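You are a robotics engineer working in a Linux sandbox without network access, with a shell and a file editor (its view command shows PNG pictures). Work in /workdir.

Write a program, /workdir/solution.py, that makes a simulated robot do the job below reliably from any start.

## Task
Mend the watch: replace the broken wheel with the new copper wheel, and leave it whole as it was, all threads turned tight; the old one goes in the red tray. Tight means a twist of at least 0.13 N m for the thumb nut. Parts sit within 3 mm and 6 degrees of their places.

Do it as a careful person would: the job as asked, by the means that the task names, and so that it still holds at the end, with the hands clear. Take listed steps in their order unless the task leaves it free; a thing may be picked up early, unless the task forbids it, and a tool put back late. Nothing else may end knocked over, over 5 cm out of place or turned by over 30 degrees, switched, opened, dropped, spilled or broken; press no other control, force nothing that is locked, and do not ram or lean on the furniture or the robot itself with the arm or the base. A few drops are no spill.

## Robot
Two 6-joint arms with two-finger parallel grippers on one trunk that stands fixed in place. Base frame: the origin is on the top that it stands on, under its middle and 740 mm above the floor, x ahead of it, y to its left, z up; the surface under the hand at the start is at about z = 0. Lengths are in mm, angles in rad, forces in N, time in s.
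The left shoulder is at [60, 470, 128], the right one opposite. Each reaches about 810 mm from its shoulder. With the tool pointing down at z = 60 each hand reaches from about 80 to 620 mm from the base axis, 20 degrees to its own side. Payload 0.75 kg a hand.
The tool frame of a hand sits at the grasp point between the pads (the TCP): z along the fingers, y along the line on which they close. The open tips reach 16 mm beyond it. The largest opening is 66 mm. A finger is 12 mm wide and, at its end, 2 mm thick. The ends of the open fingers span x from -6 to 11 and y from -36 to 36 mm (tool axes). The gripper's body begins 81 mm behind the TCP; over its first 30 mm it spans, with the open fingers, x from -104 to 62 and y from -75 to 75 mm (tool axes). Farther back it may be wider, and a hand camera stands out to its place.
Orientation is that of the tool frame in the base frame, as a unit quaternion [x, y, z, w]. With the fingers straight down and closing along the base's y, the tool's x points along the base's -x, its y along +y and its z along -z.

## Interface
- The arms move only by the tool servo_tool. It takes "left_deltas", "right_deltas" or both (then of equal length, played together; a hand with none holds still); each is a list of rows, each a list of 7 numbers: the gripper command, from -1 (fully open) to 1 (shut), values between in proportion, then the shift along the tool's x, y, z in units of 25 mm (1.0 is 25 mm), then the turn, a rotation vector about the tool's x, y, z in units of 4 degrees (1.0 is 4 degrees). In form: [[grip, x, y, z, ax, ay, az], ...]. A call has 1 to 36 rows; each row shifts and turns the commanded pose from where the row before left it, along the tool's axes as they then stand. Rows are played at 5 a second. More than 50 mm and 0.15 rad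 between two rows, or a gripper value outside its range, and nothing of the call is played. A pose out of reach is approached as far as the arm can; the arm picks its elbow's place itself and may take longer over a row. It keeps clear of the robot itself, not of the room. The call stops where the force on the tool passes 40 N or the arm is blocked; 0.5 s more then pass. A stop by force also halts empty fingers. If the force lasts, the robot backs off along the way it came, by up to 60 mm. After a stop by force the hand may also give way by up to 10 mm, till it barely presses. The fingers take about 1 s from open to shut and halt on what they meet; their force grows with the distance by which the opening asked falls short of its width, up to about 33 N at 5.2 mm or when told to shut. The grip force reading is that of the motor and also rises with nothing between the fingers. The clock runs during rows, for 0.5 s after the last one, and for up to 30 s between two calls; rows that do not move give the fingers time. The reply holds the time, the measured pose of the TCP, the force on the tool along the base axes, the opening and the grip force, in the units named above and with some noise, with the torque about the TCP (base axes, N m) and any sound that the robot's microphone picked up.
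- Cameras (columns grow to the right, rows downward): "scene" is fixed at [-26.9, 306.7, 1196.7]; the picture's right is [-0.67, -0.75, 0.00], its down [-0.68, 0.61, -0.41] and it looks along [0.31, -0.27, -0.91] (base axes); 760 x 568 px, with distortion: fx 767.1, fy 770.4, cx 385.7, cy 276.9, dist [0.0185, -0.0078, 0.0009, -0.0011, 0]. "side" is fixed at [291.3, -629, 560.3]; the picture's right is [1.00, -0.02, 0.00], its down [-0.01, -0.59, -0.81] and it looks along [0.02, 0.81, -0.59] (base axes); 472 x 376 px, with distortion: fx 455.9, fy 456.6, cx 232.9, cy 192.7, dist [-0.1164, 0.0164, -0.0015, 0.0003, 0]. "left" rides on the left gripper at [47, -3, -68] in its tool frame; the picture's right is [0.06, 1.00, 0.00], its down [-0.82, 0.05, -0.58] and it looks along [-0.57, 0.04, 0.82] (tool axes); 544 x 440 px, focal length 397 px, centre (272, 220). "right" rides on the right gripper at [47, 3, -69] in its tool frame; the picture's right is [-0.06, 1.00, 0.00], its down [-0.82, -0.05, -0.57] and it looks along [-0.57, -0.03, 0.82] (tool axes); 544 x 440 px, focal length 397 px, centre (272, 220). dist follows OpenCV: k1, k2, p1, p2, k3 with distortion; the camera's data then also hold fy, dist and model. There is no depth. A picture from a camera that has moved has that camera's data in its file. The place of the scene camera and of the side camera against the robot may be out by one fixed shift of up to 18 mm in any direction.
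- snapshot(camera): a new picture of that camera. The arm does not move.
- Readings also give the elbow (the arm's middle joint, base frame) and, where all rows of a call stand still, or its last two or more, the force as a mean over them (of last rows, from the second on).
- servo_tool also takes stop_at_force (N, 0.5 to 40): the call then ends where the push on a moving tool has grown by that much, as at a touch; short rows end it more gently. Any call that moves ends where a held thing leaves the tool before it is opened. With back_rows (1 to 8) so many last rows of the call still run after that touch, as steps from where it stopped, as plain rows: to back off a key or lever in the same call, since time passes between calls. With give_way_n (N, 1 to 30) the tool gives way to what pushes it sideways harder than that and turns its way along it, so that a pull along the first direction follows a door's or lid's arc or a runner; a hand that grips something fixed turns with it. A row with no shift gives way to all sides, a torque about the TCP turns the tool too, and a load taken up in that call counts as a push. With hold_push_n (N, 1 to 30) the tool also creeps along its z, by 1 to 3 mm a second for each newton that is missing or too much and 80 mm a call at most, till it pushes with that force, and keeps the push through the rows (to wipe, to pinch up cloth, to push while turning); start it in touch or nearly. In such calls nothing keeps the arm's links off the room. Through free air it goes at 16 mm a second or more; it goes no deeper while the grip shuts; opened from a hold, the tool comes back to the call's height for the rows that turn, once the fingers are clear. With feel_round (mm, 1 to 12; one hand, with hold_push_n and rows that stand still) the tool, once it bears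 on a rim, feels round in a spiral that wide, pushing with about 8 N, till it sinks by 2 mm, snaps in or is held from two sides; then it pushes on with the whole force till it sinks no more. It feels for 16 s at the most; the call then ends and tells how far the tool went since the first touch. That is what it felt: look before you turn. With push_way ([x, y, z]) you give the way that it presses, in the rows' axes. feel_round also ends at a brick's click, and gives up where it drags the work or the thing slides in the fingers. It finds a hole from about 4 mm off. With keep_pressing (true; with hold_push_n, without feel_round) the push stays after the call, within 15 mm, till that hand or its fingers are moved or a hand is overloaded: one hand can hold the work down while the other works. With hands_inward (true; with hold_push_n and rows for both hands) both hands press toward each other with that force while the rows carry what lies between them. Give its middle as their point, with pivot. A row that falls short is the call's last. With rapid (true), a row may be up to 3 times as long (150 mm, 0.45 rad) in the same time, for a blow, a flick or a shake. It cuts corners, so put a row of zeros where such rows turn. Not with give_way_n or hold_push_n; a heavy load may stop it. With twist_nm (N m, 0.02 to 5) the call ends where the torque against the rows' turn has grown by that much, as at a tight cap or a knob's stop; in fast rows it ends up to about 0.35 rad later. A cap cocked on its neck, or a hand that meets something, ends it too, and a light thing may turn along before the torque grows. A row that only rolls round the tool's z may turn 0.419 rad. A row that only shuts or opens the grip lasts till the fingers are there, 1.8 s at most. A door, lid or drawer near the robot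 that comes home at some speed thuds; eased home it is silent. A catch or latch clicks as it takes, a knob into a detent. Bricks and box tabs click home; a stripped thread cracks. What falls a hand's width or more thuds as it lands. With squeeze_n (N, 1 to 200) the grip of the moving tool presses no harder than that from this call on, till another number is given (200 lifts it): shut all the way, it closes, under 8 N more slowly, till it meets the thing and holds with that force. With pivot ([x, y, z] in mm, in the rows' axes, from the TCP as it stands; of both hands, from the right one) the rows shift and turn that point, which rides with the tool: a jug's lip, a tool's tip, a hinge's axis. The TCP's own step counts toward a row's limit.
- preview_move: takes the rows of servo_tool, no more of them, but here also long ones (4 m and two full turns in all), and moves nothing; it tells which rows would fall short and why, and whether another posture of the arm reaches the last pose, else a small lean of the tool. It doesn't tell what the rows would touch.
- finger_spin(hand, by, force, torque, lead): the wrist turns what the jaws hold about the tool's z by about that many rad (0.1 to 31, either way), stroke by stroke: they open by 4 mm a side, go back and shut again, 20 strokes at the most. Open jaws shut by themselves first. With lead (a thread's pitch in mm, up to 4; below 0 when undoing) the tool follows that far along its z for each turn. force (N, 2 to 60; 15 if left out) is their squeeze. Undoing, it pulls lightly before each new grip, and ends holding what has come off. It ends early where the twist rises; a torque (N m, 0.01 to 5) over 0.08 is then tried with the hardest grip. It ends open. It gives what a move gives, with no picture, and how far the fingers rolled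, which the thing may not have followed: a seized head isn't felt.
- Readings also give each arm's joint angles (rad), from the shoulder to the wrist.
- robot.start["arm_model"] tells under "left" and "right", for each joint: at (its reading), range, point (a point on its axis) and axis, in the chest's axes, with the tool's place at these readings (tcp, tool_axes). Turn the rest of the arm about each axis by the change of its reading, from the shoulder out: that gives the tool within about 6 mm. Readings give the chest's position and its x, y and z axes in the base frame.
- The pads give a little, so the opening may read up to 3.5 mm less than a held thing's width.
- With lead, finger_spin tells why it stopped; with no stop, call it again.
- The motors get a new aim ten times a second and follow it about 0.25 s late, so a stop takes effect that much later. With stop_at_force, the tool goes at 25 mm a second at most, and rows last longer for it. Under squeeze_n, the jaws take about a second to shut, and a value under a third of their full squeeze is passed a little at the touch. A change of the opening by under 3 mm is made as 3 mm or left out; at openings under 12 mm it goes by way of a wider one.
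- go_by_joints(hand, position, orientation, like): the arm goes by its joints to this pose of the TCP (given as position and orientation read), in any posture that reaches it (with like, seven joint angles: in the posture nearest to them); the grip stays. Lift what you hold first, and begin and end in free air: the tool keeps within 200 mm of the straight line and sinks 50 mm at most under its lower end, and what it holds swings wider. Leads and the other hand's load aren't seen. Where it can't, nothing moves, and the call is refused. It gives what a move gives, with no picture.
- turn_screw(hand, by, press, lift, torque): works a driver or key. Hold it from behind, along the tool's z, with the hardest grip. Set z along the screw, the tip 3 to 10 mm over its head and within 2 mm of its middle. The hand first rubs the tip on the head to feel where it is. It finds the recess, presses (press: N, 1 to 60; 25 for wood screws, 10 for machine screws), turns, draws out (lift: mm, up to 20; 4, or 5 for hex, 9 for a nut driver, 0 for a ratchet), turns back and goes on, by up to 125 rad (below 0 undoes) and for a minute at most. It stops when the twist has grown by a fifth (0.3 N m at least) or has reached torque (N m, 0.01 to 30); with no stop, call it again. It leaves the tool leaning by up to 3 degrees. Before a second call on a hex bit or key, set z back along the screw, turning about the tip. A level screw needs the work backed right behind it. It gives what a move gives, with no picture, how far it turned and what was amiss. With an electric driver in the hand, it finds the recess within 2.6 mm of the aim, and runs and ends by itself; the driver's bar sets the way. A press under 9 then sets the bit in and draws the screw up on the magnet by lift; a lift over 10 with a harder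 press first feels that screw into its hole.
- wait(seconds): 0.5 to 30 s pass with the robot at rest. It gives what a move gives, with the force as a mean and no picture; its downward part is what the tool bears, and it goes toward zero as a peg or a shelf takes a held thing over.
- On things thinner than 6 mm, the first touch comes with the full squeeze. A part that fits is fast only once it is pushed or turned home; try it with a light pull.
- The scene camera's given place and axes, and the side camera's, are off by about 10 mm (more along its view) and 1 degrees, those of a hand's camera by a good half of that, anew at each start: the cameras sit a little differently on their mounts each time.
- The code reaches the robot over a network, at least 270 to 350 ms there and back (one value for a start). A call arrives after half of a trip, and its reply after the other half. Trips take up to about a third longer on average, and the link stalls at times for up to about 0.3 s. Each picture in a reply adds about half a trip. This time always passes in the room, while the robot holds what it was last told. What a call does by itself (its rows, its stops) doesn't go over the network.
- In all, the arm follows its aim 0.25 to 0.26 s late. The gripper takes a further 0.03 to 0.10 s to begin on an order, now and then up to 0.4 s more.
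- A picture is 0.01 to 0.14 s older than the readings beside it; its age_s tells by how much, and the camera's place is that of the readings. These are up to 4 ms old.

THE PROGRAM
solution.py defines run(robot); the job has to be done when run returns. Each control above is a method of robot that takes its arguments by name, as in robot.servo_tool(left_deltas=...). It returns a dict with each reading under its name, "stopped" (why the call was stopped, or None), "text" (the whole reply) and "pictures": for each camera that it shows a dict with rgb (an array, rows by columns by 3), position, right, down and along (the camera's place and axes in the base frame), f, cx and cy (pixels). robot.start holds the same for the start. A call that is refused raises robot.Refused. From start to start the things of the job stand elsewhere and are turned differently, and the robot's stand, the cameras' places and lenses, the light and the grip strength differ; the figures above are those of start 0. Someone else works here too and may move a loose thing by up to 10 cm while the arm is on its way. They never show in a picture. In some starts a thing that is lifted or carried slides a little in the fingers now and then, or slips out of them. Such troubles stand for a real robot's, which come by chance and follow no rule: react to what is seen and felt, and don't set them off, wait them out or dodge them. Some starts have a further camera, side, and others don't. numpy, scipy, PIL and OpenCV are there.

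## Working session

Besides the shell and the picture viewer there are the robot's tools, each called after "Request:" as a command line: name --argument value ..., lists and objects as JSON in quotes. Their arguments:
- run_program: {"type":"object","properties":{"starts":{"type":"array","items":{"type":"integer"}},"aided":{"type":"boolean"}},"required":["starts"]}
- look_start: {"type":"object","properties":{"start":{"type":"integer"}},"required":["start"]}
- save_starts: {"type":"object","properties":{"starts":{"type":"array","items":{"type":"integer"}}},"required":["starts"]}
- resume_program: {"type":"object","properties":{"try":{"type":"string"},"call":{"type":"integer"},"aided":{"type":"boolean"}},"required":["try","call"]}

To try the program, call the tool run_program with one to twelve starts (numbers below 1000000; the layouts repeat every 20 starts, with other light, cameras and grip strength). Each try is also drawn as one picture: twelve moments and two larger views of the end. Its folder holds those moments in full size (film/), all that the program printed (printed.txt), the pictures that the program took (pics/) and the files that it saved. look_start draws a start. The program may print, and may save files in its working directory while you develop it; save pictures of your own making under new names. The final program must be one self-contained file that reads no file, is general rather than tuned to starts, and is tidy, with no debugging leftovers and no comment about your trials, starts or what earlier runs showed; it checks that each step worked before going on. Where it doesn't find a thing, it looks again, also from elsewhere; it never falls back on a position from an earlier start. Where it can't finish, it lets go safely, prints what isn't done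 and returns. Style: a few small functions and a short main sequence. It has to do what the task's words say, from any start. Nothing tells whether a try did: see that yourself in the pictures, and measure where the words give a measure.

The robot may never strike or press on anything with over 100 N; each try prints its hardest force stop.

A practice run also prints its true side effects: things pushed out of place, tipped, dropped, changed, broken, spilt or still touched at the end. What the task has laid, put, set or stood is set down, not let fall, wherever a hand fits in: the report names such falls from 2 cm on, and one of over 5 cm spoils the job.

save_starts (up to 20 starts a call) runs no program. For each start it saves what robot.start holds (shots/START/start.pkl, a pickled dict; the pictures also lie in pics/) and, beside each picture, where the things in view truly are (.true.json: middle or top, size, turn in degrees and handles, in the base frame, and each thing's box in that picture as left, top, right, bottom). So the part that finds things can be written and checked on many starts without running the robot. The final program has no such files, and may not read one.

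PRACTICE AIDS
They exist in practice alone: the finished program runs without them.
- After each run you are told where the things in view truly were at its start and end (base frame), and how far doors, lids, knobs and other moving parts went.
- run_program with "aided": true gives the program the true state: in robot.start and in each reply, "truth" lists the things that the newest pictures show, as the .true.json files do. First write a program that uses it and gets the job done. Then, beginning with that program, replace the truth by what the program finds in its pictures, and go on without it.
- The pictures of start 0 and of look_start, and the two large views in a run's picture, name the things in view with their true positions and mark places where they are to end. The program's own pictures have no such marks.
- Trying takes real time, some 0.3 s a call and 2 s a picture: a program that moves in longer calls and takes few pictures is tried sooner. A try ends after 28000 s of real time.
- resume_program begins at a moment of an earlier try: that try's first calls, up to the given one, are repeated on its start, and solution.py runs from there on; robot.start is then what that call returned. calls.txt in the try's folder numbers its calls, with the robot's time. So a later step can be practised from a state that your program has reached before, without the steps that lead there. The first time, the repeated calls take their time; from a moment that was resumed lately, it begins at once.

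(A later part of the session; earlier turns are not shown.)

Request:
run_program --starts '[200,201,202,203,204,205,206,208,210,211,213,216]' --aided true

```text
start 200: the program ran to its end; ended at 1097 s after 525 calls; force stops 0; side effects: none; picture: runs/023_start200/film.png
truly, at the start (base frame, mm): brass centre wheel middle [318.0, 60.0, 27.0], turned -90.0 degrees; copper wheel middle [145.0, -134.0, 9.0], turned -156.0 degrees; small steel wheel middle [298.0, 25.0, 21.0], turned 71.0 degrees; dial ring middle [318.0, 60.0, 36.0], turned -90.0 degrees; short hour hand middle [309.0, 44.0, 46.0], turned 150.0 degrees; long minute hand middle [343.0, 60.0, 56.0], turned -90.0 degrees; thumb nut middle [354.0, -2.0, 45.0], turned -90.0 degrees; thumb nut middle [354.0, 122.0, 45.0], turned -90.0 degrees; thumb nut middle [246.0, 60.0, 45.0], turned -90.0 degrees; centre cap middle [318.0, 60.0, 68.0], turned -90.0 degrees; broken wheel middle [307.0, 103.0, 21.0], turned -66.0 degrees; watch scrap top [321.0, -151.0, 4.0], turned 2.0 degrees; red tray middle [321.0, -151.0, 10.0], turned 2.0 degrees; watch case middle [358.0, 60.0, 38.0], turned -90.0 degrees; leaflet middle [621.0, 91.0, 133.0], turned -87.0 degrees
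truly, at the end (base frame, mm): brass centre wheel middle [317.0, 60.0, 27.0], turned -90.0 degrees; copper wheel middle [145.0, -134.0, 9.0], turned -156.0 degrees; small steel wheel middle [296.0, 26.0, 21.0], turned 71.0 degrees; dial pillar middle [352.0, -2.0, 22.0], turned -90.0 degrees; dial pillar middle [353.0, 123.0, 22.0], turned -90.0 degrees; dial pillar middle [245.0, 61.0, 22.0], turned -90.0 degrees; dial ring middle [319.0, 275.0, 4.0], turned -89.0 degrees; short hour hand middle [165.0, 140.0, 5.0], turned -119.0 degrees; long minute hand middle [163.0, -12.0, 5.0], turned -90.0 degrees; thumb nut middle [399.0, -88.0, 5.0], turned 76.0 degrees; thumb nut middle [420.0, 208.0, 5.0], turned 57.0 degrees; thumb nut middle [170.0, 215.0, 10.0], turned -87.0 degrees; centre cap middle [272.0, 58.0, 20.0], turned -82.0 degrees; broken wheel middle [323.0, -151.0, 13.0], turned 23.0 degrees; watch scrap top [322.0, -150.0, 4.0], turned 2.0 degrees; red tray middle [322.0, -150.0, 10.0], turned 2.0 degrees
Trouble: the cap slipped out of the fingers
Trouble: the cap is not to be seen
FAILED take_off cap
Trouble: the minute hand slipped out of the fingers
Trouble: the hour hand slipped out of the fingers
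Trouble: the thumb nut slipped out of the fingers
Trouble: the thumb nut slipped out of the fingers
Trouble: the thumb nut slipped out of the fingers
Trouble: the dial slipped out of the fingers
Trouble: the broken wheel slipped out of the fingers
Trouble: the broken wheel does not sit well in the fingers

start 201: the program ran to its end; ended at 1356 s after 651 calls; force stops 2, the hardest at 40 N; side effects: none; picture: runs/023_start201/film.png
truly, at the start (base frame, mm): brass centre wheel middle [318.0, -40.0, 27.0], turned -90.0 degrees; copper wheel middle [295.0, -345.0, 9.0], turned -26.0 degrees; small steel wheel middle [298.0, -75.0, 21.0], turned 71.0 degrees; dial ring middle [318.0, -40.0, 36.0], turned -90.0 degrees; short hour hand middle [309.0, -56.0, 46.0], turned 150.0 degrees; long minute hand middle [343.0, -40.0, 56.0], turned -90.0 degrees; thumb nut middle [354.0, -102.0, 45.0], turned -90.0 degrees; thumb nut middle [354.0, 22.0, 45.0], turned -90.0 degrees; thumb nut middle [246.0, -40.0, 45.0], turned -90.0 degrees; centre cap middle [318.0, -40.0, 68.0], turned -90.0 degrees; broken wheel middle [307.0, 3.0, 21.0], turned -66.0 degrees; watch scrap top [342.0, -245.0, 4.0], turned 4.0 degrees; watch case middle [358.0, -40.0, 38.0], turned -90.0 degrees; red tray middle [342.0, -245.0, 10.0], turned 4.0 degrees; leaflet middle [615.0, -65.0, 133.0], turned -88.0 degrees; green plug middle [407.0, 418.0, 6.0], turned -90.0 degrees
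truly, at the end (base frame, mm): brass centre wheel middle [317.0, -39.0, 27.0], turned -90.0 degrees; copper wheel middle [295.0, -345.0, 9.0], turned -26.0 degrees; small steel wheel middle [298.0, -74.0, 21.0], turned 71.0 degrees; dial pillar middle [354.0, -101.0, 22.0], turned -90.0 degrees; dial pillar middle [354.0, 24.0, 22.0], turned -90.0 degrees; dial pillar middle [246.0, -39.0, 22.0], turned -90.0 degrees; dial ring middle [319.0, 175.0, 4.0], turned -92.0 degrees; short hour hand middle [246.0, -216.0, 5.0], turned -122.0 degrees; long minute hand middle [154.0, -74.0, 5.0], turned -74.0 degrees; thumb nut middle [425.0, -190.0, 5.0], turned 12.0 degrees; thumb nut middle [372.0, 48.0, 13.0], turned -143.0 degrees; thumb nut middle [152.0, -44.0, 5.0], turned -16.0 degrees; centre cap middle [274.0, -19.0, 18.0], turned -127.0 degrees; broken wheel middle [333.0, -255.0, 13.0], turned 62.0 degrees; watch scrap top [342.0, -246.0, 4.0], turned 5.0 degrees; red tray middle [342.0, -246.0, 10.0], turned 5.0 degrees
Trouble: the cap slipped out of the fingers
Trouble: the cap is not to be seen
FAILED take_off cap
Trouble: the minute hand slipped out of the fingers
Trouble: the hour hand slipped out of the fingers
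Trouble: the thumb nut slipped out of the fingers
Trouble: the left arm was stopped: stopped in row 9 (left hand): the force on the tool passed its limit at 40 N (the readings are from after the stop); the commanded pose is now the measured one
Trouble: the left arm was stopped: stopped in row 11 (left hand): the force on the tool passed its limit at 40 N (the readings are from after the stop); the commanded pose is now the measured one
FAILED take_off thumb nut
Trouble: the thumb nut slipped out of the fingers
Trouble: the fingers missed the thumb nut
Trouble: the fingers missed the thumb nut
FAILED take_off thumb nut
Trouble: the thumb nut slipped out of the fingers
Trouble: the dial slipped out of the fingers
Trouble: the broken wheel slipped out of the fingers
Trouble: the broken wheel is not to be seen
FAILED discard broken wheel

start 202: the program ran to its end; ended at 1076 s after 491 calls; force stops 0; side effects: none; picture: runs/023_start202/film.png
truly, at the start (base frame, mm): brass centre wheel middle [368.0, 10.0, 27.0], turned -90.0 degrees; copper wheel middle [278.0, -196.0, 9.0], turned 112.0 degrees; small steel wheel middle [348.0, -25.0, 21.0], turned 71.0 degrees; dial ring middle [368.0, 10.0, 36.0], turned -90.0 degrees; short hour hand middle [359.0, -6.0, 46.0], turned 150.0 degrees; long minute hand middle [393.0, 10.0, 56.0], turned -90.0 degrees; thumb nut middle [404.0, -52.0, 45.0], turned -90.0 degrees; thumb nut middle [404.0, 73.0, 45.0], turned -90.0 degrees; thumb nut middle [296.0, 10.0, 45.0], turned -90.0 degrees; centre cap middle [368.0, 10.0, 68.0], turned -90.0 degrees; broken wheel middle [357.0, 53.0, 21.0], turned -66.0 degrees; watch scrap top [437.0, -167.0, 4.0], turned 30.0 degrees; watch case middle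 [408.0, 10.0, 38.0], turned -90.0 degrees; red tray middle [437.0, -167.0, 10.0], turned 30.0 degrees; leaflet middle [656.0, -17.0, 133.0], turned -89.0 degrees
truly, at the end (base frame, mm): brass centre wheel middle [368.0, 11.0, 27.0], turned -90.0 degrees; copper wheel middle [278.0, -196.0, 9.0], turned 112.0 degrees; small steel wheel middle [348.0, -23.0, 21.0], turned 71.0 degrees; dial pillar middle [404.0, -51.0, 22.0], turned -90.0 degrees; dial pillar middle [404.0, 74.0, 22.0], turned -90.0 degrees; dial pillar middle [296.0, 12.0, 22.0], turned -90.0 degrees; dial ring middle [370.0, 226.0, 4.0], turned -90.0 degrees; short hour hand middle [234.0, 209.0, 5.0], turned -119.0 degrees; long minute hand middle [139.0, -16.0, 5.0], turned -89.0 degrees; thumb nut middle [383.0, -110.0, 11.0], turned -1.0 degrees; thumb nut middle [198.0, 142.0, 5.0], turned 35.0 degrees; thumb nut middle [122.0, -77.0, 5.0], turned 74.0 degrees; centre cap middle [221.0, 112.0, 6.0], turned 123.0 degrees; broken wheel middle [443.0, -166.0, 13.0], turned 21.0 degrees; watch scrap top [440.0, -165.0, 4.0], turned 30.0 degrees; red tray middle [440.0, -165.0, 10.0], turned 30.0 degrees
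Trouble: the cap slipped out of the fingers
Trouble: the minute hand slipped out of the fingers
Trouble: the hour hand slipped out of the fingers
Trouble: row 3 steps farther than a row can; nothing moved
Trouble: the thumb nut slipped out of the fingers
Trouble: the thumb nut slipped out of the fingers
Trouble: the thumb nut slipped out of the fingers
Trouble: the fingers missed the thumb nut
Trouble: the fingers missed the thumb nut
FAILED take_off thumb nut
Trouble: the dial slipped out of the fingers
Trouble: the broken wheel slipped out of the fingers

start 203: the program ran to its end; ended at 1109 s after 516 calls; force stops 0; side effects: none; picture: runs/023_start203/film.png
truly, at the start (base frame, mm): brass centre wheel middle [318.0, -40.0, 27.0], turned -90.0 degrees; copper wheel middle [292.0, -183.0, 9.0], turned -106.0 degrees; small steel wheel middle [298.0, -75.0, 21.0], turned 71.0 degrees; dial ring middle [318.0, -40.0, 36.0], turned -90.0 degrees; short hour hand middle [309.0, -56.0, 46.0], turned 150.0 degrees; long minute hand middle [343.0, -40.0, 56.0], turned -90.0 degrees; thumb nut middle [354.0, -102.0, 45.0], turned -90.0 degrees; thumb nut middle [354.0, 22.0, 45.0], turned -90.0 degrees; thumb nut middle [246.0, -40.0, 45.0], turned -90.0 degrees; centre cap middle [318.0, -40.0, 68.0], turned -90.0 degrees; broken wheel middle [307.0, 3.0, 21.0], turned -66.0 degrees; watch scrap top [243.0, -328.0, 4.0], turned -168.0 degrees; watch case middle [358.0, -40.0, 38.0], turned -90.0 degrees; leaflet middle [625.0, -24.0, 133.0], turned -87.0 degrees; red tray middle [243.0, -328.0, 10.0], turned -168.0 degrees; green plug middle [407.0, 418.0, 6.0], turned -90.0 degrees
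truly, at the end (base frame, mm): brass centre wheel middle [318.0, -41.0, 27.0], turned -89.0 degrees; copper wheel middle [292.0, -183.0, 9.0], turned -106.0 degrees; small steel wheel middle [298.0, -75.0, 21.0], turned 72.0 degrees; dial pillar middle [354.0, -102.0, 22.0], turned -90.0 degrees; dial pillar middle [353.0, 23.0, 22.0], turned -90.0 degrees; dial pillar middle [246.0, -41.0, 22.0], turned -89.0 degrees; dial ring middle [317.0, 174.0, 4.0], turned -90.0 degrees; short hour hand middle [123.0, -73.0, 5.0], turned 70.0 degrees; long minute hand middle [166.0, -158.0, 5.0], turned -83.0 degrees; thumb nut middle [436.0, -184.0, 5.0], turned -130.0 degrees; thumb nut middle [417.0, 107.0, 5.0], turned 42.0 degrees; thumb nut middle [180.0, 150.0, 11.0], turned -115.0 degrees; centre cap middle [239.0, -186.0, 6.0], turned 20.0 degrees; broken wheel middle [249.0, -326.0, 13.0], turned -10.0 degrees; watch scrap top [244.0, -327.0, 4.0], turned -168.0 degrees; red tray middle [244.0, -327.0, 10.0], turned -168.0 degrees
Trouble: the cap slipped out of the fingers
Trouble: the minute hand slipped out of the fingers
Trouble: the minute hand does not sit well in the fingers
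Trouble: something is in the way of the minute hand
FAILED take_off minute hand
Trouble: the fingers missed the hour hand
Trouble: the fingers missed the hour hand
Trouble: the fingers missed the hour hand
FAILED take_off hour hand
Trouble: the thumb nut slipped out of the fingers
Trouble: the thumb nut slipped out of the fingers
Trouble: the fingers missed the thumb nut
Trouble: the fingers missed the thumb nut
FAILED take_off thumb nut
Trouble: the thumb nut slipped out of the fingers
Trouble: the right arm was stopped: stopped in row 7 (right hand): the held thing left the tool; the commanded pose is now the measured one
Trouble: the dial slipped out of the fingers
Trouble: the broken wheel slipped out of the fingers

start 204: the program ran to its end; ended at 1385 s after 590 calls; force stops 2, the hardest at 40 N; side effects: none; picture: runs/023_start204/film.png
truly, at the start (base frame, mm): brass centre wheel middle [368.0, 60.0, 27.0], turned -90.0 degrees; copper wheel middle [270.0, -157.0, 9.0], turned -91.0 degrees; small steel wheel middle [348.0, 25.0, 21.0], turned 71.0 degrees; dial ring middle [368.0, 60.0, 36.0], turned -90.0 degrees; short hour hand middle [359.0, 44.0, 46.0], turned 150.0 degrees; long minute hand middle [393.0, 60.0, 56.0], turned -90.0 degrees; thumb nut middle [404.0, -2.0, 45.0], turned -90.0 degrees; thumb nut middle [404.0, 123.0, 45.0], turned -90.0 degrees; thumb nut middle [296.0, 60.0, 45.0], turned -90.0 degrees; centre cap middle [368.0, 60.0, 68.0], turned -90.0 degrees; broken wheel middle [357.0, 103.0, 21.0], turned -66.0 degrees; watch scrap top [404.0, -121.0, 4.0], turned 68.0 degrees; watch case middle [408.0, 60.0, 38.0], turned -90.0 degrees; red tray middle [404.0, -121.0, 10.0], turned 68.0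 degrees; leaflet middle [670.0, 55.0, 133.0], turned -93.0 degrees
truly, at the end (base frame, mm): brass centre wheel middle [368.0, 62.0, 27.0], turned -91.0 degrees; copper wheel middle [270.0, -157.0, 9.0], turned -91.0 degrees; small steel wheel middle [348.0, 27.0, 21.0], turned 71.0 degrees; dial pillar middle [404.0, -1.0, 22.0], turned -84.0 degrees; dial pillar middle [296.0, 62.0, 22.0], turned -90.0 degrees; dial ring middle [360.0, 90.0, 51.0], turned -84.0 degrees; short hour hand middle [199.0, -9.0, 5.0], turned -50.0 degrees; long minute hand middle [307.0, 30.0, 25.0], turned -44.0 degrees; thumb nut middle [128.0, -79.0, 5.0], turned 151.0 degrees; thumb nut middle [227.0, 207.0, 5.0], turned 12.0 degrees; thumb nut middle [248.0, 63.0, 11.0], turned 90.0 degrees; centre cap middle [347.0, 78.0, 24.0], turned -123.0 degrees; broken wheel middle [407.0, -119.0, 13.0], turned 167.0 degrees; watch scrap top [405.0, -120.0, 4.0], turned 68.0 degrees; red tray middle [405.0, -120.0, 10.0], turned 68.0 degrees; watch case middle [408.0, 61.0, 38.0], turned -90.0 degrees
Trouble: the cap slipped out of the fingers
Trouble: the left arm was stopped: stopped in row 13 (left hand): the force on the tool passed its limit at 40 N (the readings are from after the stop); the commanded pose is now the measured one
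Trouble: the left arm was stopped: stopped in row 8 (left hand): the force on the tool passed its limit at 40 N (the readings are from after the stop); the commanded pose is now the measured one
FAILED take_off cap
Trouble: the minute hand slipped out of the fingers
Trouble: the minute hand does not sit well in the fingers
Trouble: the minute hand is not to be seen
FAILED take_off minute hand
Trouble: the fingers missed the hour hand
Trouble: the fingers missed the hour hand
Trouble: the fingers missed the hour hand
FAILED take_off hour hand
Trouble: the thumb nut slipped out of the fingers
Trouble: the thumb nut slipped out of the fingers
Trouble: row 3 steps farther than a row can; nothing moved
Trouble: the fingers missed the thumb nut
FAILED take_off thumb nut
Trouble: the thumb nut slipped out of the fingers
Trouble: the dial slipped out of the fingers
Trouble: the fingers missed the dial
Trouble: the fingers missed the dial
FAILED take_off dial
Trouble: the broken wheel slipped out of the fingers

start 205: the program ran to its end; ended at 797 s after 380 calls; force stops 0; side effects: watch case was pushed out of place; picture: runs/023_start205/film.png
truly, at the start (base frame, mm): brass centre wheel middle [318.0, 60.0, 27.0], turned -90.0 degrees; copper wheel middle [175.0, -114.0, 9.0], turned -162.0 degrees; small steel wheel middle [298.0, 25.0, 21.0], turned 71.0 degrees; dial ring middle [318.0, 60.0, 36.0], turned -90.0 degrees; short hour hand middle [309.0, 44.0, 46.0], turned 150.0 degrees; long minute hand middle [343.0, 60.0, 56.0], turned -90.0 degrees; thumb nut middle [354.0, -2.0, 45.0], turned -90.0 degrees; thumb nut middle [354.0, 122.0, 45.0], turned -90.0 degrees; thumb nut middle [246.0, 60.0, 45.0], turned -90.0 degrees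; centre cap middle [318.0, 60.0, 68.0], turned -90.0 degrees; broken wheel middle [307.0, 103.0, 21.0], turned -66.0 degrees; watch scrap top [378.0, -240.0, 4.0], turned -90.0 degrees; watch case middle [358.0, 60.0, 38.0], turned -90.0 degrees; red tray middle [378.0, -240.0, 10.0], turned -90.0 degrees; leaflet middle [624.0, -31.0, 133.0], turned -87.0 degrees
truly, at the end (base frame, mm): brass centre wheel middle [272.0, 191.0, 34.0], turned -82.0 degrees; copper wheel middle [175.0, -114.0, 9.0], turned -162.0 degrees; small steel wheel middle [256.0, 154.0, 36.0], turned 79.0 degrees; dial ring middle [272.0, 193.0, 43.0], turned -83.0 degrees; short hour hand middle [238.0, 76.0, 13.0], turned -146.0 degrees; long minute hand middle [164.0, -13.0, 5.0], turned -90.0 degrees; thumb nut middle [317.0, 137.0, 57.0], turned -82.0 degrees; thumb nut middle [371.0, 184.0, 10.0], turned -9.0 degrees; thumb nut middle [202.0, 186.0, 60.0], turned -82.0 degrees; centre cap middle [219.0, 207.0, 6.0], turned -92.0 degrees; broken wheel middle [254.0, 231.0, 23.0], turned -58.0 degrees; watch scrap top [378.0, -240.0, 4.0], turned -90.0 degrees; watch case middle [312.0, 197.0, 41.0], turned -83.0 degrees; red tray middle [378.0, -240.0, 10.0], turned -90.0 degrees; leaflet middle [624.0, -31.0, 133.0], turned -87.0 degrees
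Trouble: the cap slipped out of the fingers
Trouble: the minute hand slipped out of the fingers
Trouble: the hour hand slipped out of the fingers
Trouble: row 1 steps farther than a row can; nothing moved
Trouble: it found no way there; nothing moved
FAILED take_off hour hand
Trouble: the thumb nut slipped out of the fingers
Trouble: the fingers missed the thumb nut
Trouble: the thumb nut does not come free
FAILED take_off thumb nut
Trouble: the watch is not where it was
Trouble: the watch is not where it was
Trouble: the watch is not where it was
FAILED take_off thumb nut
Trouble: the watch is not where it was
Trouble: the watch is not where it was
Trouble: the watch is not where it was
FAILED take_off thumb nut
Trouble: the watch is not where it was
Trouble: the watch is not where it was
Trouble: the watch is not where it was
FAILED take_off dial
Trouble: the watch is not where it was
Trouble: the watch is not where it was
Trouble: the watch is not where it was
FAILED discard broken wheel

start 206: the program ran to its end; ended at 1088 s after 483 calls; force stops 2, the hardest at 41 N; side effects: none; picture: runs/023_start206/film.png
truly, at the start (base frame, mm): brass centre wheel middle [368.0, 60.0, 27.0], turned -90.0 degrees; copper wheel middle [331.0, -104.0, 9.0], turned -159.0 degrees; small steel wheel middle [348.0, 25.0, 21.0], turned 71.0 degrees; dial ring middle [368.0, 60.0, 36.0], turned -90.0 degrees; short hour hand middle [359.0, 44.0, 46.0], turned 150.0 degrees; long minute hand middle [393.0, 60.0, 56.0], turned -90.0 degrees; thumb nut middle [404.0, -2.0, 45.0], turned -90.0 degrees; thumb nut middle [404.0, 122.0, 45.0], turned -90.0 degrees; thumb nut middle [296.0, 60.0, 45.0], turned -90.0 degrees; centre cap middle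 [368.0, 60.0, 68.0], turned -90.0 degrees; broken wheel middle [357.0, 103.0, 21.0], turned -66.0 degrees; watch scrap top [455.0, -103.0, 4.0], turned 171.0 degrees; red tray middle [455.0, -103.0, 10.0], turned 171.0 degrees; watch case middle [408.0, 60.0, 38.0], turned -90.0 degrees; leaflet middle [654.0, 1.0, 133.0], turned -89.0 degrees
truly, at the end (base frame, mm): brass centre wheel middle [367.0, 60.0, 27.0], turned -89.0 degrees; copper wheel middle [331.0, -104.0, 9.0], turned -159.0 degrees; small steel wheel middle [347.0, 25.0, 21.0], turned 71.0 degrees; dial pillar middle [403.0, -3.0, 22.0], turned -90.0 degrees; dial pillar middle [403.0, 123.0, 22.0], turned -90.0 degrees; dial pillar middle [295.0, 60.0, 22.0], turned -90.0 degrees; dial ring middle [366.0, 275.0, 4.0], turned -92.0 degrees; short hour hand middle [215.0, -28.0, 5.0], turned -117.0 degrees; long minute hand middle [370.0, 73.0, 22.0], turned -83.0 degrees; thumb nut middle [160.0, -79.0, 5.0], turned -162.0 degrees; thumb nut middle [253.0, 247.0, 5.0], turned 6.0 degrees; thumb nut middle [160.0, 61.0, 5.0], turned -50.0 degrees; centre cap middle [272.0, 207.0, 6.0], turned 147.0 degrees; broken wheel middle [457.0, -104.0, 13.0], turned 166.0 degrees; watch scrap top [456.0, -102.0, 4.0], turned 171.0 degrees; red tray middle [456.0, -102.0, 10.0], turned 171.0 degrees
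Trouble: the cap slipped out of the fingers
Trouble: the minute hand slipped out of the fingers
Trouble: the left arm was stopped: stopped in row 8 (left hand): the force on the tool passed its limit at 41 N (the readings are from after the stop); the commanded pose is now the measured one
Trouble: the left arm was stopped: stopped in row 9 (left hand): the force on the tool passed its limit at 41 N (the readings are from after the stop); the commanded pose is now the measured one
FAILED take_off minute hand
Trouble: the hour hand slipped out of the fingers
Trouble: the thumb nut slipped out of the fingers
Trouble: the thumb nut slipped out of the fingers
Trouble: the left arm was stopped: stopped in row 7 (left hand): the held thing left the tool; the commanded pose is now the measured one
Trouble: the thumb nut slipped out of the fingers
Trouble: the dial slipped out of the fingers
Trouble: the broken wheel slipped out of the fingers

start 208: the program ran to its end; ended at 1260 s after 593 calls; force stops 1, the hardest at 45 N; side effects: none; picture: runs/023_start208/film.png
truly, at the start (base frame, mm): brass centre wheel middle [368.0, 10.0, 27.0], turned -90.0 degrees; copper wheel middle [385.0, -121.0, 9.0], turned 9.0 degrees; small steel wheel middle [348.0, -25.0, 21.0], turned 71.0 degrees; dial ring middle [368.0, 10.0, 36.0], turned -90.0 degrees; short hour hand middle [359.0, -6.0, 46.0], turned 150.0 degrees; long minute hand middle [393.0, 10.0, 56.0], turned -90.0 degrees; thumb nut middle [404.0, -52.0, 45.0], turned -90.0 degrees; thumb nut middle [404.0, 73.0, 45.0], turned -90.0 degrees; thumb nut middle [296.0, 10.0, 45.0], turned -90.0 degrees; centre cap middle [368.0, 10.0, 68.0], turned -90.0 degrees; broken wheel middle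 [357.0, 53.0, 21.0], turned -66.0 degrees; watch scrap top [340.0, -261.0, 4.0], turned -173.0 degrees; watch case middle [408.0, 10.0, 38.0], turned -90.0 degrees; red tray middle [340.0, -261.0, 10.0], turned -173.0 degrees; leaflet middle [675.0, 92.0, 133.0], turned -87.0 degrees; green plug middle [457.0, 468.0, 6.0], turned -90.0 degrees
truly, at the end (base frame, mm): brass centre wheel middle [367.0, 10.0, 27.0], turned -90.0 degrees; copper wheel middle [385.0, -121.0, 9.0], turned 9.0 degrees; small steel wheel middle [347.0, -24.0, 21.0], turned 71.0 degrees; dial pillar middle [403.0, -52.0, 22.0], turned -90.0 degrees; dial pillar middle [403.0, 73.0, 22.0], turned -90.0 degrees; dial pillar middle [295.0, 11.0, 22.0], turned -90.0 degrees; dial ring middle [368.0, 226.0, 11.0], turned -93.0 degrees; short hour hand middle [200.0, -16.0, 5.0], turned -40.0 degrees; long minute hand middle [387.0, 19.0, 17.0], turned 18.0 degrees; thumb nut middle [434.0, -147.0, 5.0], turned 74.0 degrees; thumb nut middle [369.0, 186.0, 5.0], turned -11.0 degrees; thumb nut middle [160.0, 55.0, 5.0], turned 109.0 degrees; centre cap middle [267.0, 159.0, 6.0], turned -92.0 degrees; broken wheel middle [345.0, -261.0, 13.0], turned -171.0 degrees; watch scrap top [342.0, -260.0, 4.0], turned -173.0 degrees; red tray middle [342.0, -260.0, 10.0], turned -173.0 degrees
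Trouble: the cap slipped out of the fingers
Trouble: the minute hand slipped out of the fingers
Trouble: row 3 steps farther than a row can; nothing moved
Trouble: the fingers missed the hour hand
Trouble: the fingers missed the hour hand
Trouble: the fingers missed the hour hand
FAILED take_off hour hand
Trouble: the thumb nut slipped out of the fingers
Trouble: the left arm was stopped: stopped in row 16 (left hand): the force on the tool passed its limit at 45 N (the readings are from after the stop); the commanded pose is now the measured one
Trouble: the fingers missed the thumb nut
FAILED take_off thumb nut
Trouble: the thumb nut slipped out of the fingers
Trouble: the thumb nut slipped out of the fingers
Trouble: the dial slipped out of the fingers
Trouble: the broken wheel slipped out of the fingers
Trouble: the broken wheel does not sit well in the fingers

start 210: the program ran to its end; ended at 1120 s after 489 calls; force stops 3, the hardest at 43 N; side effects: none; picture: runs/023_start210/film.png
truly, at the start (base frame, mm): brass centre wheel middle [318.0, 10.0, 27.0], turned -90.0 degrees; copper wheel middle [369.0, -126.0, 9.0], turned 108.0 degrees; small steel wheel middle [298.0, -25.0, 21.0], turned 71.0 degrees; dial ring middle [318.0, 10.0, 36.0], turned -90.0 degrees; short hour hand middle [309.0, -6.0, 46.0], turned 150.0 degrees; long minute hand middle [343.0, 10.0, 56.0], turned -90.0 degrees; thumb nut middle [354.0, -52.0, 45.0], turned -90.0 degrees; thumb nut middle [354.0, 72.0, 45.0], turned -90.0 degrees; thumb nut middle [246.0, 10.0, 45.0], turned -90.0 degrees; centre cap middle [318.0, 10.0, 68.0], turned -90.0 degrees; broken wheel middle [307.0, 53.0, 21.0], turned -66.0 degrees; watch scrap top [378.0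, -290.0, 4.0], turned -90.0 degrees; watch case middle [358.0, 10.0, 38.0], turned -90.0 degrees; red tray middle [378.0, -290.0, 10.0], turned -90.0 degrees; leaflet middle [617.0, 78.0, 133.0], turned -89.0 degrees; green plug middle [407.0, 468.0, 6.0], turned -90.0 degrees
truly, at the end (base frame, mm): brass centre wheel middle [317.0, 10.0, 27.0], turned -64.0 degrees; copper wheel middle [369.0, -126.0, 9.0], turned 108.0 degrees; small steel wheel middle [297.0, -25.0, 21.0], turned 36.0 degrees; dial pillar middle [352.0, -52.0, 22.0], turned -90.0 degrees; dial pillar middle [353.0, 73.0, 22.0], turned -91.0 degrees; dial pillar middle [245.0, 11.0, 22.0], turned -90.0 degrees; dial ring middle [319.0, 225.0, 4.0], turned -122.0 degrees; short hour hand middle [165.0, 121.0, 5.0], turned -118.0 degrees; long minute hand middle [272.0, -15.0, 16.0], turned -47.0 degrees; thumb nut middle [344.0, -80.0, 19.0], turned 25.0 degrees; thumb nut middle [415.0, 160.0, 5.0], turned 53.0 degrees; thumb nut middle [192.0, 191.0, 5.0], turned -112.0 degrees; centre cap middle [219.0, 156.0, 6.0], turned -91.0 degrees; broken wheel middle [305.0, 53.0, 21.0], turned -96.0 degrees; watch scrap top [378.0, -290.0, 4.0], turned -90.0 degrees; watch case middle [357.0, 10.0, 38.0], turned -90.0 degrees
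Trouble: the cap slipped out of the fingers
Trouble: row 3 steps farther than a row can; nothing moved
Trouble: the minute hand slipped out of the fingers
Trouble: the left arm was stopped: stopped in row 10 (left hand): the force on the tool passed its limit at 43 N (the readings are from after the stop); the commanded pose is now the measured one
Trouble: the minute hand slipped out of the fingers
FAILED take_off minute hand
Trouble: the hour hand slipped out of the fingers
Trouble: the thumb nut slipped out of the fingers
Trouble: the thumb nut slipped out of the fingers
Trouble: the fingers missed the thumb nut
Trouble: the thumb nut slipped out of the fingers
Trouble: the right arm was stopped: stopped in row 11 (right hand): the force on the tool passed its limit at 42 N (the readings are from after the stop); the commanded pose is now the measured one
Trouble: the fingers missed the thumb nut
FAILED take_off thumb nut
Trouble: the dial slipped out of the fingers
Trouble: the watch is not where it was
Trouble: the watch is not where it was
Trouble: the watch is not where it was
FAILED discard broken wheel

start 211: the program ran to its end; ended at 1253 s after 579 calls; force stops 0; side effects: none; picture: runs/023_start211/film.png
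truly, at the start (base frame, mm): brass centre wheel middle [318.0, 60.0, 27.0], turned -90.0 degrees; copper wheel middle [386.0, -75.0, 9.0], turned 96.0 degrees; small steel wheel middle [298.0, 25.0, 21.0], turned 71.0 degrees; dial ring middle [318.0, 60.0, 36.0], turned -90.0 degrees; short hour hand middle [309.0, 44.0, 46.0], turned 150.0 degrees; long minute hand middle [343.0, 60.0, 56.0], turned -90.0 degrees; thumb nut middle [354.0, -2.0, 45.0], turned -90.0 degrees; thumb nut middle [354.0, 122.0, 45.0], turned -90.0 degrees; thumb nut middle [246.0, 60.0, 45.0], turned -90.0 degrees; centre cap middle [318.0, 60.0, 68.0], turned -90.0 degrees; broken wheel middle [307.0, 103.0, 21.0], turned -66.0 degrees; watch scrap top [287.0, -215.0, 4.0], turned -104.0 degrees; watch case middle [358.0, 60.0, 38.0], turned -90.0 degrees; red tray middle [287.0, -215.0, 10.0], turned -104.0 degrees; leaflet middle [608.0, -21.0, 133.0], turned -90.0 degrees; green plug middle [407.0, 518.0, 6.0], turned -90.0 degrees
truly, at the end (base frame, mm): 
Trouble: the cap slipped out of the fingers
Trouble: the cap is not to be seen
FAILED take_off cap
Trouble: the minute hand slipped out of the fingers
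Trouble: the minute hand is not to be seen
FAILED take_off minute hand
Trouble: the hour hand slipped out of the fingers
Trouble: the thumb nut slipped out of the fingers
Trouble: the thumb nut slipped out of the fingers
Trouble: the thumb nut slipped out of the fingers
Trouble: the dial slipped out of the fingers
Trouble: the broken wheel slipped out of the fingers

start 213: the program ran to its end; ended at 1034 s after 480 calls; force stops 1, the hardest at 45 N; side effects: none; picture: runs/023_start213/film.png
truly, at the start (base frame, mm): brass centre wheel middle [318.0, 60.0, 27.0], turned -90.0 degrees; copper wheel middle [332.0, -76.0, 9.0], turned -5.0 degrees; small steel wheel middle [298.0, 25.0, 21.0], turned 71.0 degrees; dial ring middle [318.0, 60.0, 36.0], turned -90.0 degrees; short hour hand middle [309.0, 44.0, 46.0], turned 150.0 degrees; long minute hand middle [343.0, 60.0, 56.0], turned -90.0 degrees; thumb nut middle [354.0, -2.0, 45.0], turned -90.0 degrees; thumb nut middle [354.0, 122.0, 45.0], turned -90.0 degrees; thumb nut middle [246.0, 60.0, 45.0], turned -90.0 degrees; centre cap middle [318.0, 60.0, 68.0], turned -90.0 degrees; broken wheel middle [307.0, 103.0, 21.0], turned -66.0 degrees; watch scrap top [278.0, -206.0, 4.0], turned -70.0 degrees; red tray middle [278.0, -206.0, 10.0], turned -70.0 degrees; watch case middle [358.0, 60.0, 38.0], turned -90.0 degrees; leaflet middle [609.0, 74.0, 133.0], turned -88.0 degrees; green plug middle [407.0, 518.0, 6.0], turned -90.0 degrees
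truly, at the end (base frame, mm): brass centre wheel middle [318.0, 61.0, 27.0], turned -91.0 degrees; copper wheel middle [332.0, -76.0, 9.0], turned -5.0 degrees; small steel wheel middle [297.0, 27.0, 21.0], turned 71.0 degrees; dial pillar middle [353.0, -1.0, 22.0], turned -91.0 degrees; dial pillar middle [354.0, 123.0, 22.0], turned -91.0 degrees; dial pillar middle [246.0, 62.0, 22.0], turned -91.0 degrees; dial ring middle [322.0, 276.0, 4.0], turned -91.0 degrees; short hour hand middle [167.0, 145.0, 5.0], turned -117.0 degrees; long minute hand middle [162.0, -7.0, 5.0], turned -88.0 degrees; thumb nut middle [446.0, 242.0, 5.0], turned -92.0 degrees; thumb nut middle [417.0, 205.0, 5.0], turned 10.0 degrees; thumb nut middle [179.0, 223.0, 5.0], turned -66.0 degrees; centre cap middle [219.0, 207.0, 6.0], turned -90.0 degrees; broken wheel middle [282.0, -203.0, 13.0], turned 156.0 degrees; watch scrap top [280.0, -204.0, 4.0], turned -70.0 degrees; red tray middle [280.0, -204.0, 10.0], turned -70.0 degrees
Trouble: the cap slipped out of the fingers
Trouble: the minute hand slipped out of the fingers
Trouble: the hour hand slipped out of the fingers
Trouble: the thumb nut slipped out of the fingers
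Trouble: the left arm was stopped: stopped in row 10 (left hand): the force on the tool passed its limit at 45 N (the readings are from after the stop); the commanded pose is now the measured one
Trouble: the thumb nut slipped out of the fingers
Trouble: the thumb nut slipped out of the fingers
Trouble: the dial slipped out of the fingers
Trouble: the broken wheel slipped out of the fingers
Trouble: the broken wheel does not sit well in the fingers

start 216: the program ran to its end; ended at 996 s after 452 calls; force stops 0; side effects: none; picture: runs/023_start216/film.png
truly, at the start (base frame, mm): brass centre wheel middle [368.0, 60.0, 27.0], turned -90.0 degrees; copper wheel middle [321.0, -231.0, 9.0], turned -120.0 degrees; small steel wheel middle [348.0, 25.0, 21.0], turned 71.0 degrees; dial ring middle [368.0, 60.0, 36.0], turned -90.0 degrees; short hour hand middle [359.0, 44.0, 46.0], turned 150.0 degrees; long minute hand middle [393.0, 60.0, 56.0], turned -90.0 degrees; thumb nut middle [404.0, -2.0, 45.0], turned -90.0 degrees; thumb nut middle [404.0, 123.0, 45.0], turned -90.0 degrees; thumb nut middle [296.0, 60.0, 45.0], turned -90.0 degrees; centre cap middle [368.0, 60.0, 68.0], turned -90.0 degrees; broken wheel middle [357.0, 103.0, 21.0], turned -66.0 degrees; watch scrap top [389.0, -122.0, 4.0], turned -113.0 degrees; watch case middle [408.0, 60.0, 38.0], turned -90.0 degrees; red tray middle [389.0, -122.0, 10.0], turned -113.0 degrees; leaflet middle [661.0, 57.0, 133.0], turned -88.0 degrees
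truly, at the end (base frame, mm): brass centre wheel middle [367.0, 60.0, 27.0], turned -90.0 degrees; copper wheel middle [321.0, -231.0, 9.0], turned -120.0 degrees; small steel wheel middle [347.0, 25.0, 21.0], turned 71.0 degrees; dial pillar middle [403.0, -2.0, 22.0], turned -90.0 degrees; dial pillar middle [403.0, 123.0, 22.0], turned -90.0 degrees; dial pillar middle [295.0, 61.0, 22.0], turned -90.0 degrees; dial ring middle [369.0, 275.0, 4.0], turned -90.0 degrees; short hour hand middle [217.0, 129.0, 5.0], turned -120.0 degrees; long minute hand middle [212.0, -23.0, 5.0], turned -90.0 degrees; thumb nut middle [291.0, -89.0, 5.0], turned 127.0 degrees; thumb nut middle [252.0, 247.0, 5.0], turned 20.0 degrees; thumb nut middle [246.0, 60.0, 11.0], turned 90.0 degrees; centre cap middle [270.0, 206.0, 6.0], turned 135.0 degrees; broken wheel middle [392.0, -122.0, 13.0], turned 18.0 degrees; watch scrap top [390.0, -121.0, 4.0], turned -113.0 degrees; red tray middle [390.0, -121.0, 10.0], turned -113.0 degrees
Trouble: the cap slipped out of the fingers
Trouble: the minute hand slipped out of the fingers
Trouble: the hour hand slipped out of the fingers
Trouble: the thumb nut slipped out of the fingers
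Trouble: the thumb nut slipped out of the fingers
Trouble: row 3 steps farther than a row can; nothing moved
Trouble: row 3 steps farther than a row can; nothing moved
FAILED take_off thumb nut
Trouble: the thumb nut slipped out of the fingers
Trouble: the dial slipped out of the fingers
Trouble: the broken wheel slipped out of the fingers
```

```bash
cd /workdir; for f in runs/023_*/out.txt; do echo "-- ${f:14:3}"; grep -h 'DROP\|STEP OK\|STEP FAILED' $f | sed 's/  */ /g; s/\[ /[/g; s/ h[-0-9.]* l[0-9.]*//; s/DROP //; s/ from / /; s/TRUE/->/' | awk '/STEP/{if(p)print p, $NF; p=""; next}{p=$0}'; done
```

```text
-- 200
 cap [-3.9 0.2 66.9] -> [-45. -2. 14.] h8 tilt88 FAILED
 minute hand [-4.3 0.1 83.3] -> [0. 0. 50.] h0 tilt13 OK
 hour hand [-69. 37.6 86.5] -> [-67.7 38.4 46. ] h-75 tilt15 OK
 thumb nut [58.6 97.8 87.5] -> [63. 98. 8.] h148 tilt0 OK
 thumb nut [-88.5 33.3 85.5] -> [-91. 33. 14.] h167 tilt90 OK
 thumb nut [53.4 -94. 85.6] -> [51. -96. 8.] h104 tilt0 OK
 dial [-3.4 4.2 49.9] -> [-1. 2. 49.] h0 tilt0 OK
 broken wheel [-13.6 44.9 31.7] -> [-15. 48. 24.5] h24 tilt41 OK
-- 201
 cap [-20.3 12.1 86.6] -> [-44. 21. 12.] h-37 tilt180 FAILED
 minute hand [-1.6 -3.7 68.8] -> [0. -0.4 51. ] h1 tilt14 OK
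 hour hand [-25.9 -45. 83.8] -> [-26.1 -41.1 40. ] h-96 tilt0 OK
 thumb nut [46.5 77.8 84.1] -> [55. 87. 8.] h-53 tilt180 FAILED
 thumb nut [-85.8 -29.1 86.6] -> [-166. -16. 0.] h81 tilt0 FAILED
 thumb nut [67.6 -104.8 84.2] -> [69. -104. 8.] h100 tilt0 OK
 dial [0.6 7. 46.9] -> [-1. 4. 49.] h0 tilt0 OK
 broken wheel [-11.4 -162.9 85.3] -> [16. -216. 4.5] h152 tilt180 FAILED
-- 202
 cap [-62. 43.3 84.1] -> [-61. 44. 40.] h-1 tilt0 OK
 minute hand [-0.1 2.4 74.9] -> [1. 0. 50.] h0 tilt16 OK
 hour hand [-29.8 41.1 84.5] -> [-30.7 43. 40. ] h-94 tilt0 OK
 thumb nut [25.4 69.9 83.1] -> [28. 69. 44.] h-171 tilt30 OK
 thumb nut [-94.8 -11.9 86.9] -> [-125.9 -6.9 0. ] h165 tilt180 OK
 thumb nut [13.2 -93.7 83. ] -> [18.1 -120.4 6. ] h90 tilt90 FAILED
 dial [-4.5 4.2 51.9] -> [1. 1. 32.] h0 tilt0 OK
 broken wheel [-12.6 45.5 28. ] -> [-12. 43. 15.5] h33 tilt4 OK
-- 203
 cap [-19.2 -36.6 86.3] -> [-19. -35. 43.] h0 tilt2 OK
 minute hand [-112.7 -26.8 87.6] -> [-154.3 7.4 0. ] h-142 tilt0 FAILED
 thumb nut [65.1 105.2 83.9] -> [66.8 104.5 8. ] h131 tilt0 OK
 thumb nut [-75.5 4.2 90.2] -> [35.9 -61.9 40. ] h-0 tilt0 FAILED
 thumb nut [33. -65.1 46.5] -> [36. -62. 46.] h-157 tilt0 OK
 dial [-3.3 9.3 83.9] -> [-1. 7. 49.] h0 tilt0 OK
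 broken wheel [-114. -248.1 90.5] -> [-127. -130. 1.5] h83 tilt5 OK
-- 204
 cap [-5.6 7.1 83.4] -> [-15. 22. 18.] h-44 tilt99 FAILED
 minute hand [-19. -6.2 78.6] -> [-48.7 -41.7 40. ] h69 tilt109 FAILED
 thumb nut [8.6 77.2 85.5] -> [14. 77. 40.] h179 tilt0 OK
 thumb nut [-108.6 1. 85.8] -> [-119. -2.8 6. ] h-179 tilt90 FAILED
 thumb nut [8.2 -57.9 98.1] -> [7. -57. 40.] h158 tilt0 OK
 dial [-2.6 26.7 86.7] -> [-1. 18. 44.] h2 tilt17 FAILED
 broken wheel [-59.3 29.7 79.6] -> [-55. 25. 62.5] h54 tilt18 OK
-- 205
 cap [0.9 -0.7 72.8] -> [0. 0. 63.] h0 tilt0 OK
 minute hand [-33.2 -11.9 85.5] -> [-34.9 -11.8 43. ] h-5 tilt6 OK
 hour hand [-70.6 38.7 86.8] -> [-99.4 50.8 29. ] h-37 tilt62 FAILED
 thumb nut [39. 70. 87.3] -> [60. 123. 6.] h82 tilt90 FAILED
-- 206
 cap [-22.7 36.1 84.1] -> [-22. 35. 40.] h0 tilt0 OK
 minute hand [-31.1 15. 85.8] -> [-23.9 10.8 17. ] h5 tilt0 FAILED
 hour hand [-39.5 -18.6 79.8] -> [-39.5 -18.2 40. ] h-98 tilt0 OK
 thumb nut [7.1 84.8 86.6] -> [8. 85. 40.] h180 tilt0 OK
 thumb nut [-73.2 2.8 55.5] -> [-72. 0. 46.] h-167 tilt0 OK
 thumb nut [35.3 -57.1 93.4] -> [15. -14. 17.] h-113 tilt0 OK
 dial [-0.4 62. 88.2] -> [4. 76. 34.] h-2 tilt24 OK
 broken wheel [-45.9 33.4 83.2] -> [-45. 31. 12.5] h45 tilt0 OK
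-- 208
 cap [-1.3 2.2 67.8] -> [0. 0. 63.] h0 tilt0 OK
 minute hand [0.2 0.4 77.2] -> [56. 22.3 29. ] h-177 tilt122 OK
 thumb nut [30.5 68. 84.2] -> [-71. 0. 40.] h0 tilt0 FAILED
 thumb nut [-87.8 5.1 82.6] -> [-169. -1.6 0. ] h-156 tilt0 OK
 thumb nut [49.6 -104.4 84.7] -> [49. -103. 8.] h99 tilt0 OK
 dial [-3.2 46. 86.2] -> [-31. 90. 29.] h0 tilt20 OK
 broken wheel [-68.2 45.8 82.3] -> [-54. 37. 21.5] h62 tilt30 OK
-- 210
 cap [-1.2 3.1 67.6] -> [0. 0. 63.] h0 tilt0 OK
 minute hand [-30.9 -4.5 84.1] -> [-66.9 -0.2 33. ] h5 tilt151 FAILED
 hour hand [-66.6 45.6 84.9] -> [-67.5 44.3 40. ] h-58 tilt0 OK
 thumb nut [61.6 95.9 83.9] -> [71. 104. 8.] h144 tilt0 OK
 thumb nut [-83.9 33.8 86.5] -> [-97.7 36.6 8. ] h138 tilt180 OK
 thumb nut [28.7 -74.6 85. ] -> [27. -90. 14.] h115 tilt90 FAILED
 dial [-2.8 13.6 83.9] -> [-2. 13. 49.] h0 tilt0 OK
-- 211
 cap [-2.8 0.8 72.6] -> [-53. 11. 14.] h-3 tilt88 FAILED
 minute hand [-116.6 -43.3 85.7] -> [-97. -74.6 2. ] h-179 tilt90 FAILED
 hour hand [-32.2 18.7 84.2] -> [-31.3 20.6 40. ] h-102 tilt0 OK
 thumb nut [44.7 77.7 85.8] -> [63. 100. 8.] h-57 tilt180 OK
 thumb nut [-90.1 42.8 88.9] -> [-72. -1. 40.] h0 tilt0 OK
 thumb nut [25.9 -93.5 84.3] -> [37. -63. 40.] h0 tilt0 OK
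 dial [-2.9 72.2 86.1] -> [0. 0. 32.] h0 tilt0 OK
 broken wheel [-11.8 45.6 26.4] -> [-11. 42. 12.5] h24 tilt0 OK
-- 213
 cap [-0.6 1.9 73.3] -> [0. 0. 63.] h0 tilt0 OK
 minute hand [-70.5 -25.1 84.7] -> [-71. -26.6 42. ] h-1 tilt3 OK
 hour hand [-44.5 27.5 84. ] -> [-43.3 26.4 40. ] h-96 tilt0 OK
 thumb nut [53.6 89. 85.3] -> [53.4 89.2 8. ] h158 tilt0 OK
 thumb nut [-92.2 42.6 89.5] -> [-91.7 40.7 8. ] h-179 tilt0 OK
 thumb nut [36.7 -56.5 89.8] -> [42.5 -29. 40. ] h-35 tilt180 OK
 dial [-2.1 9.1 87.1] -> [-0.1 6.3 49. ] h0 tilt0 OK
 broken wheel [-61. 35.5 83.6] -> [-56.5 30.3 21.5] h55 tilt28 OK
-- 216
 cap [-31.1 43.5 87.2] -> [-30. 42. 40.] h0 tilt0 OK
 minute hand [-99. -42.3 84.2] -> [-139.8 -31.2 0. ] h122 tilt0 OK
 hour hand [-50.8 26. 85.1] -> [-50.1 25.9 40. ] h-96 tilt0 OK
 thumb nut [12.6 81.2 86.8] -> [14. 81. 40.] h-169 tilt0 OK
 thumb nut [-108.2 1.5 84.9] -> [-121. 0. 6.] h180 tilt90 FAILED
 thumb nut [17.4 -79.9 90.6] -> [17. -80. 40.] h138 tilt0 OK
 dial [-0.5 76.4 88.2] -> [10. 87. 29.] h-3 tilt20 OK
 broken wheel [-12.3 45.7 30.9] -> [-12. 44. 24.5] h28 tilt16 OK
```

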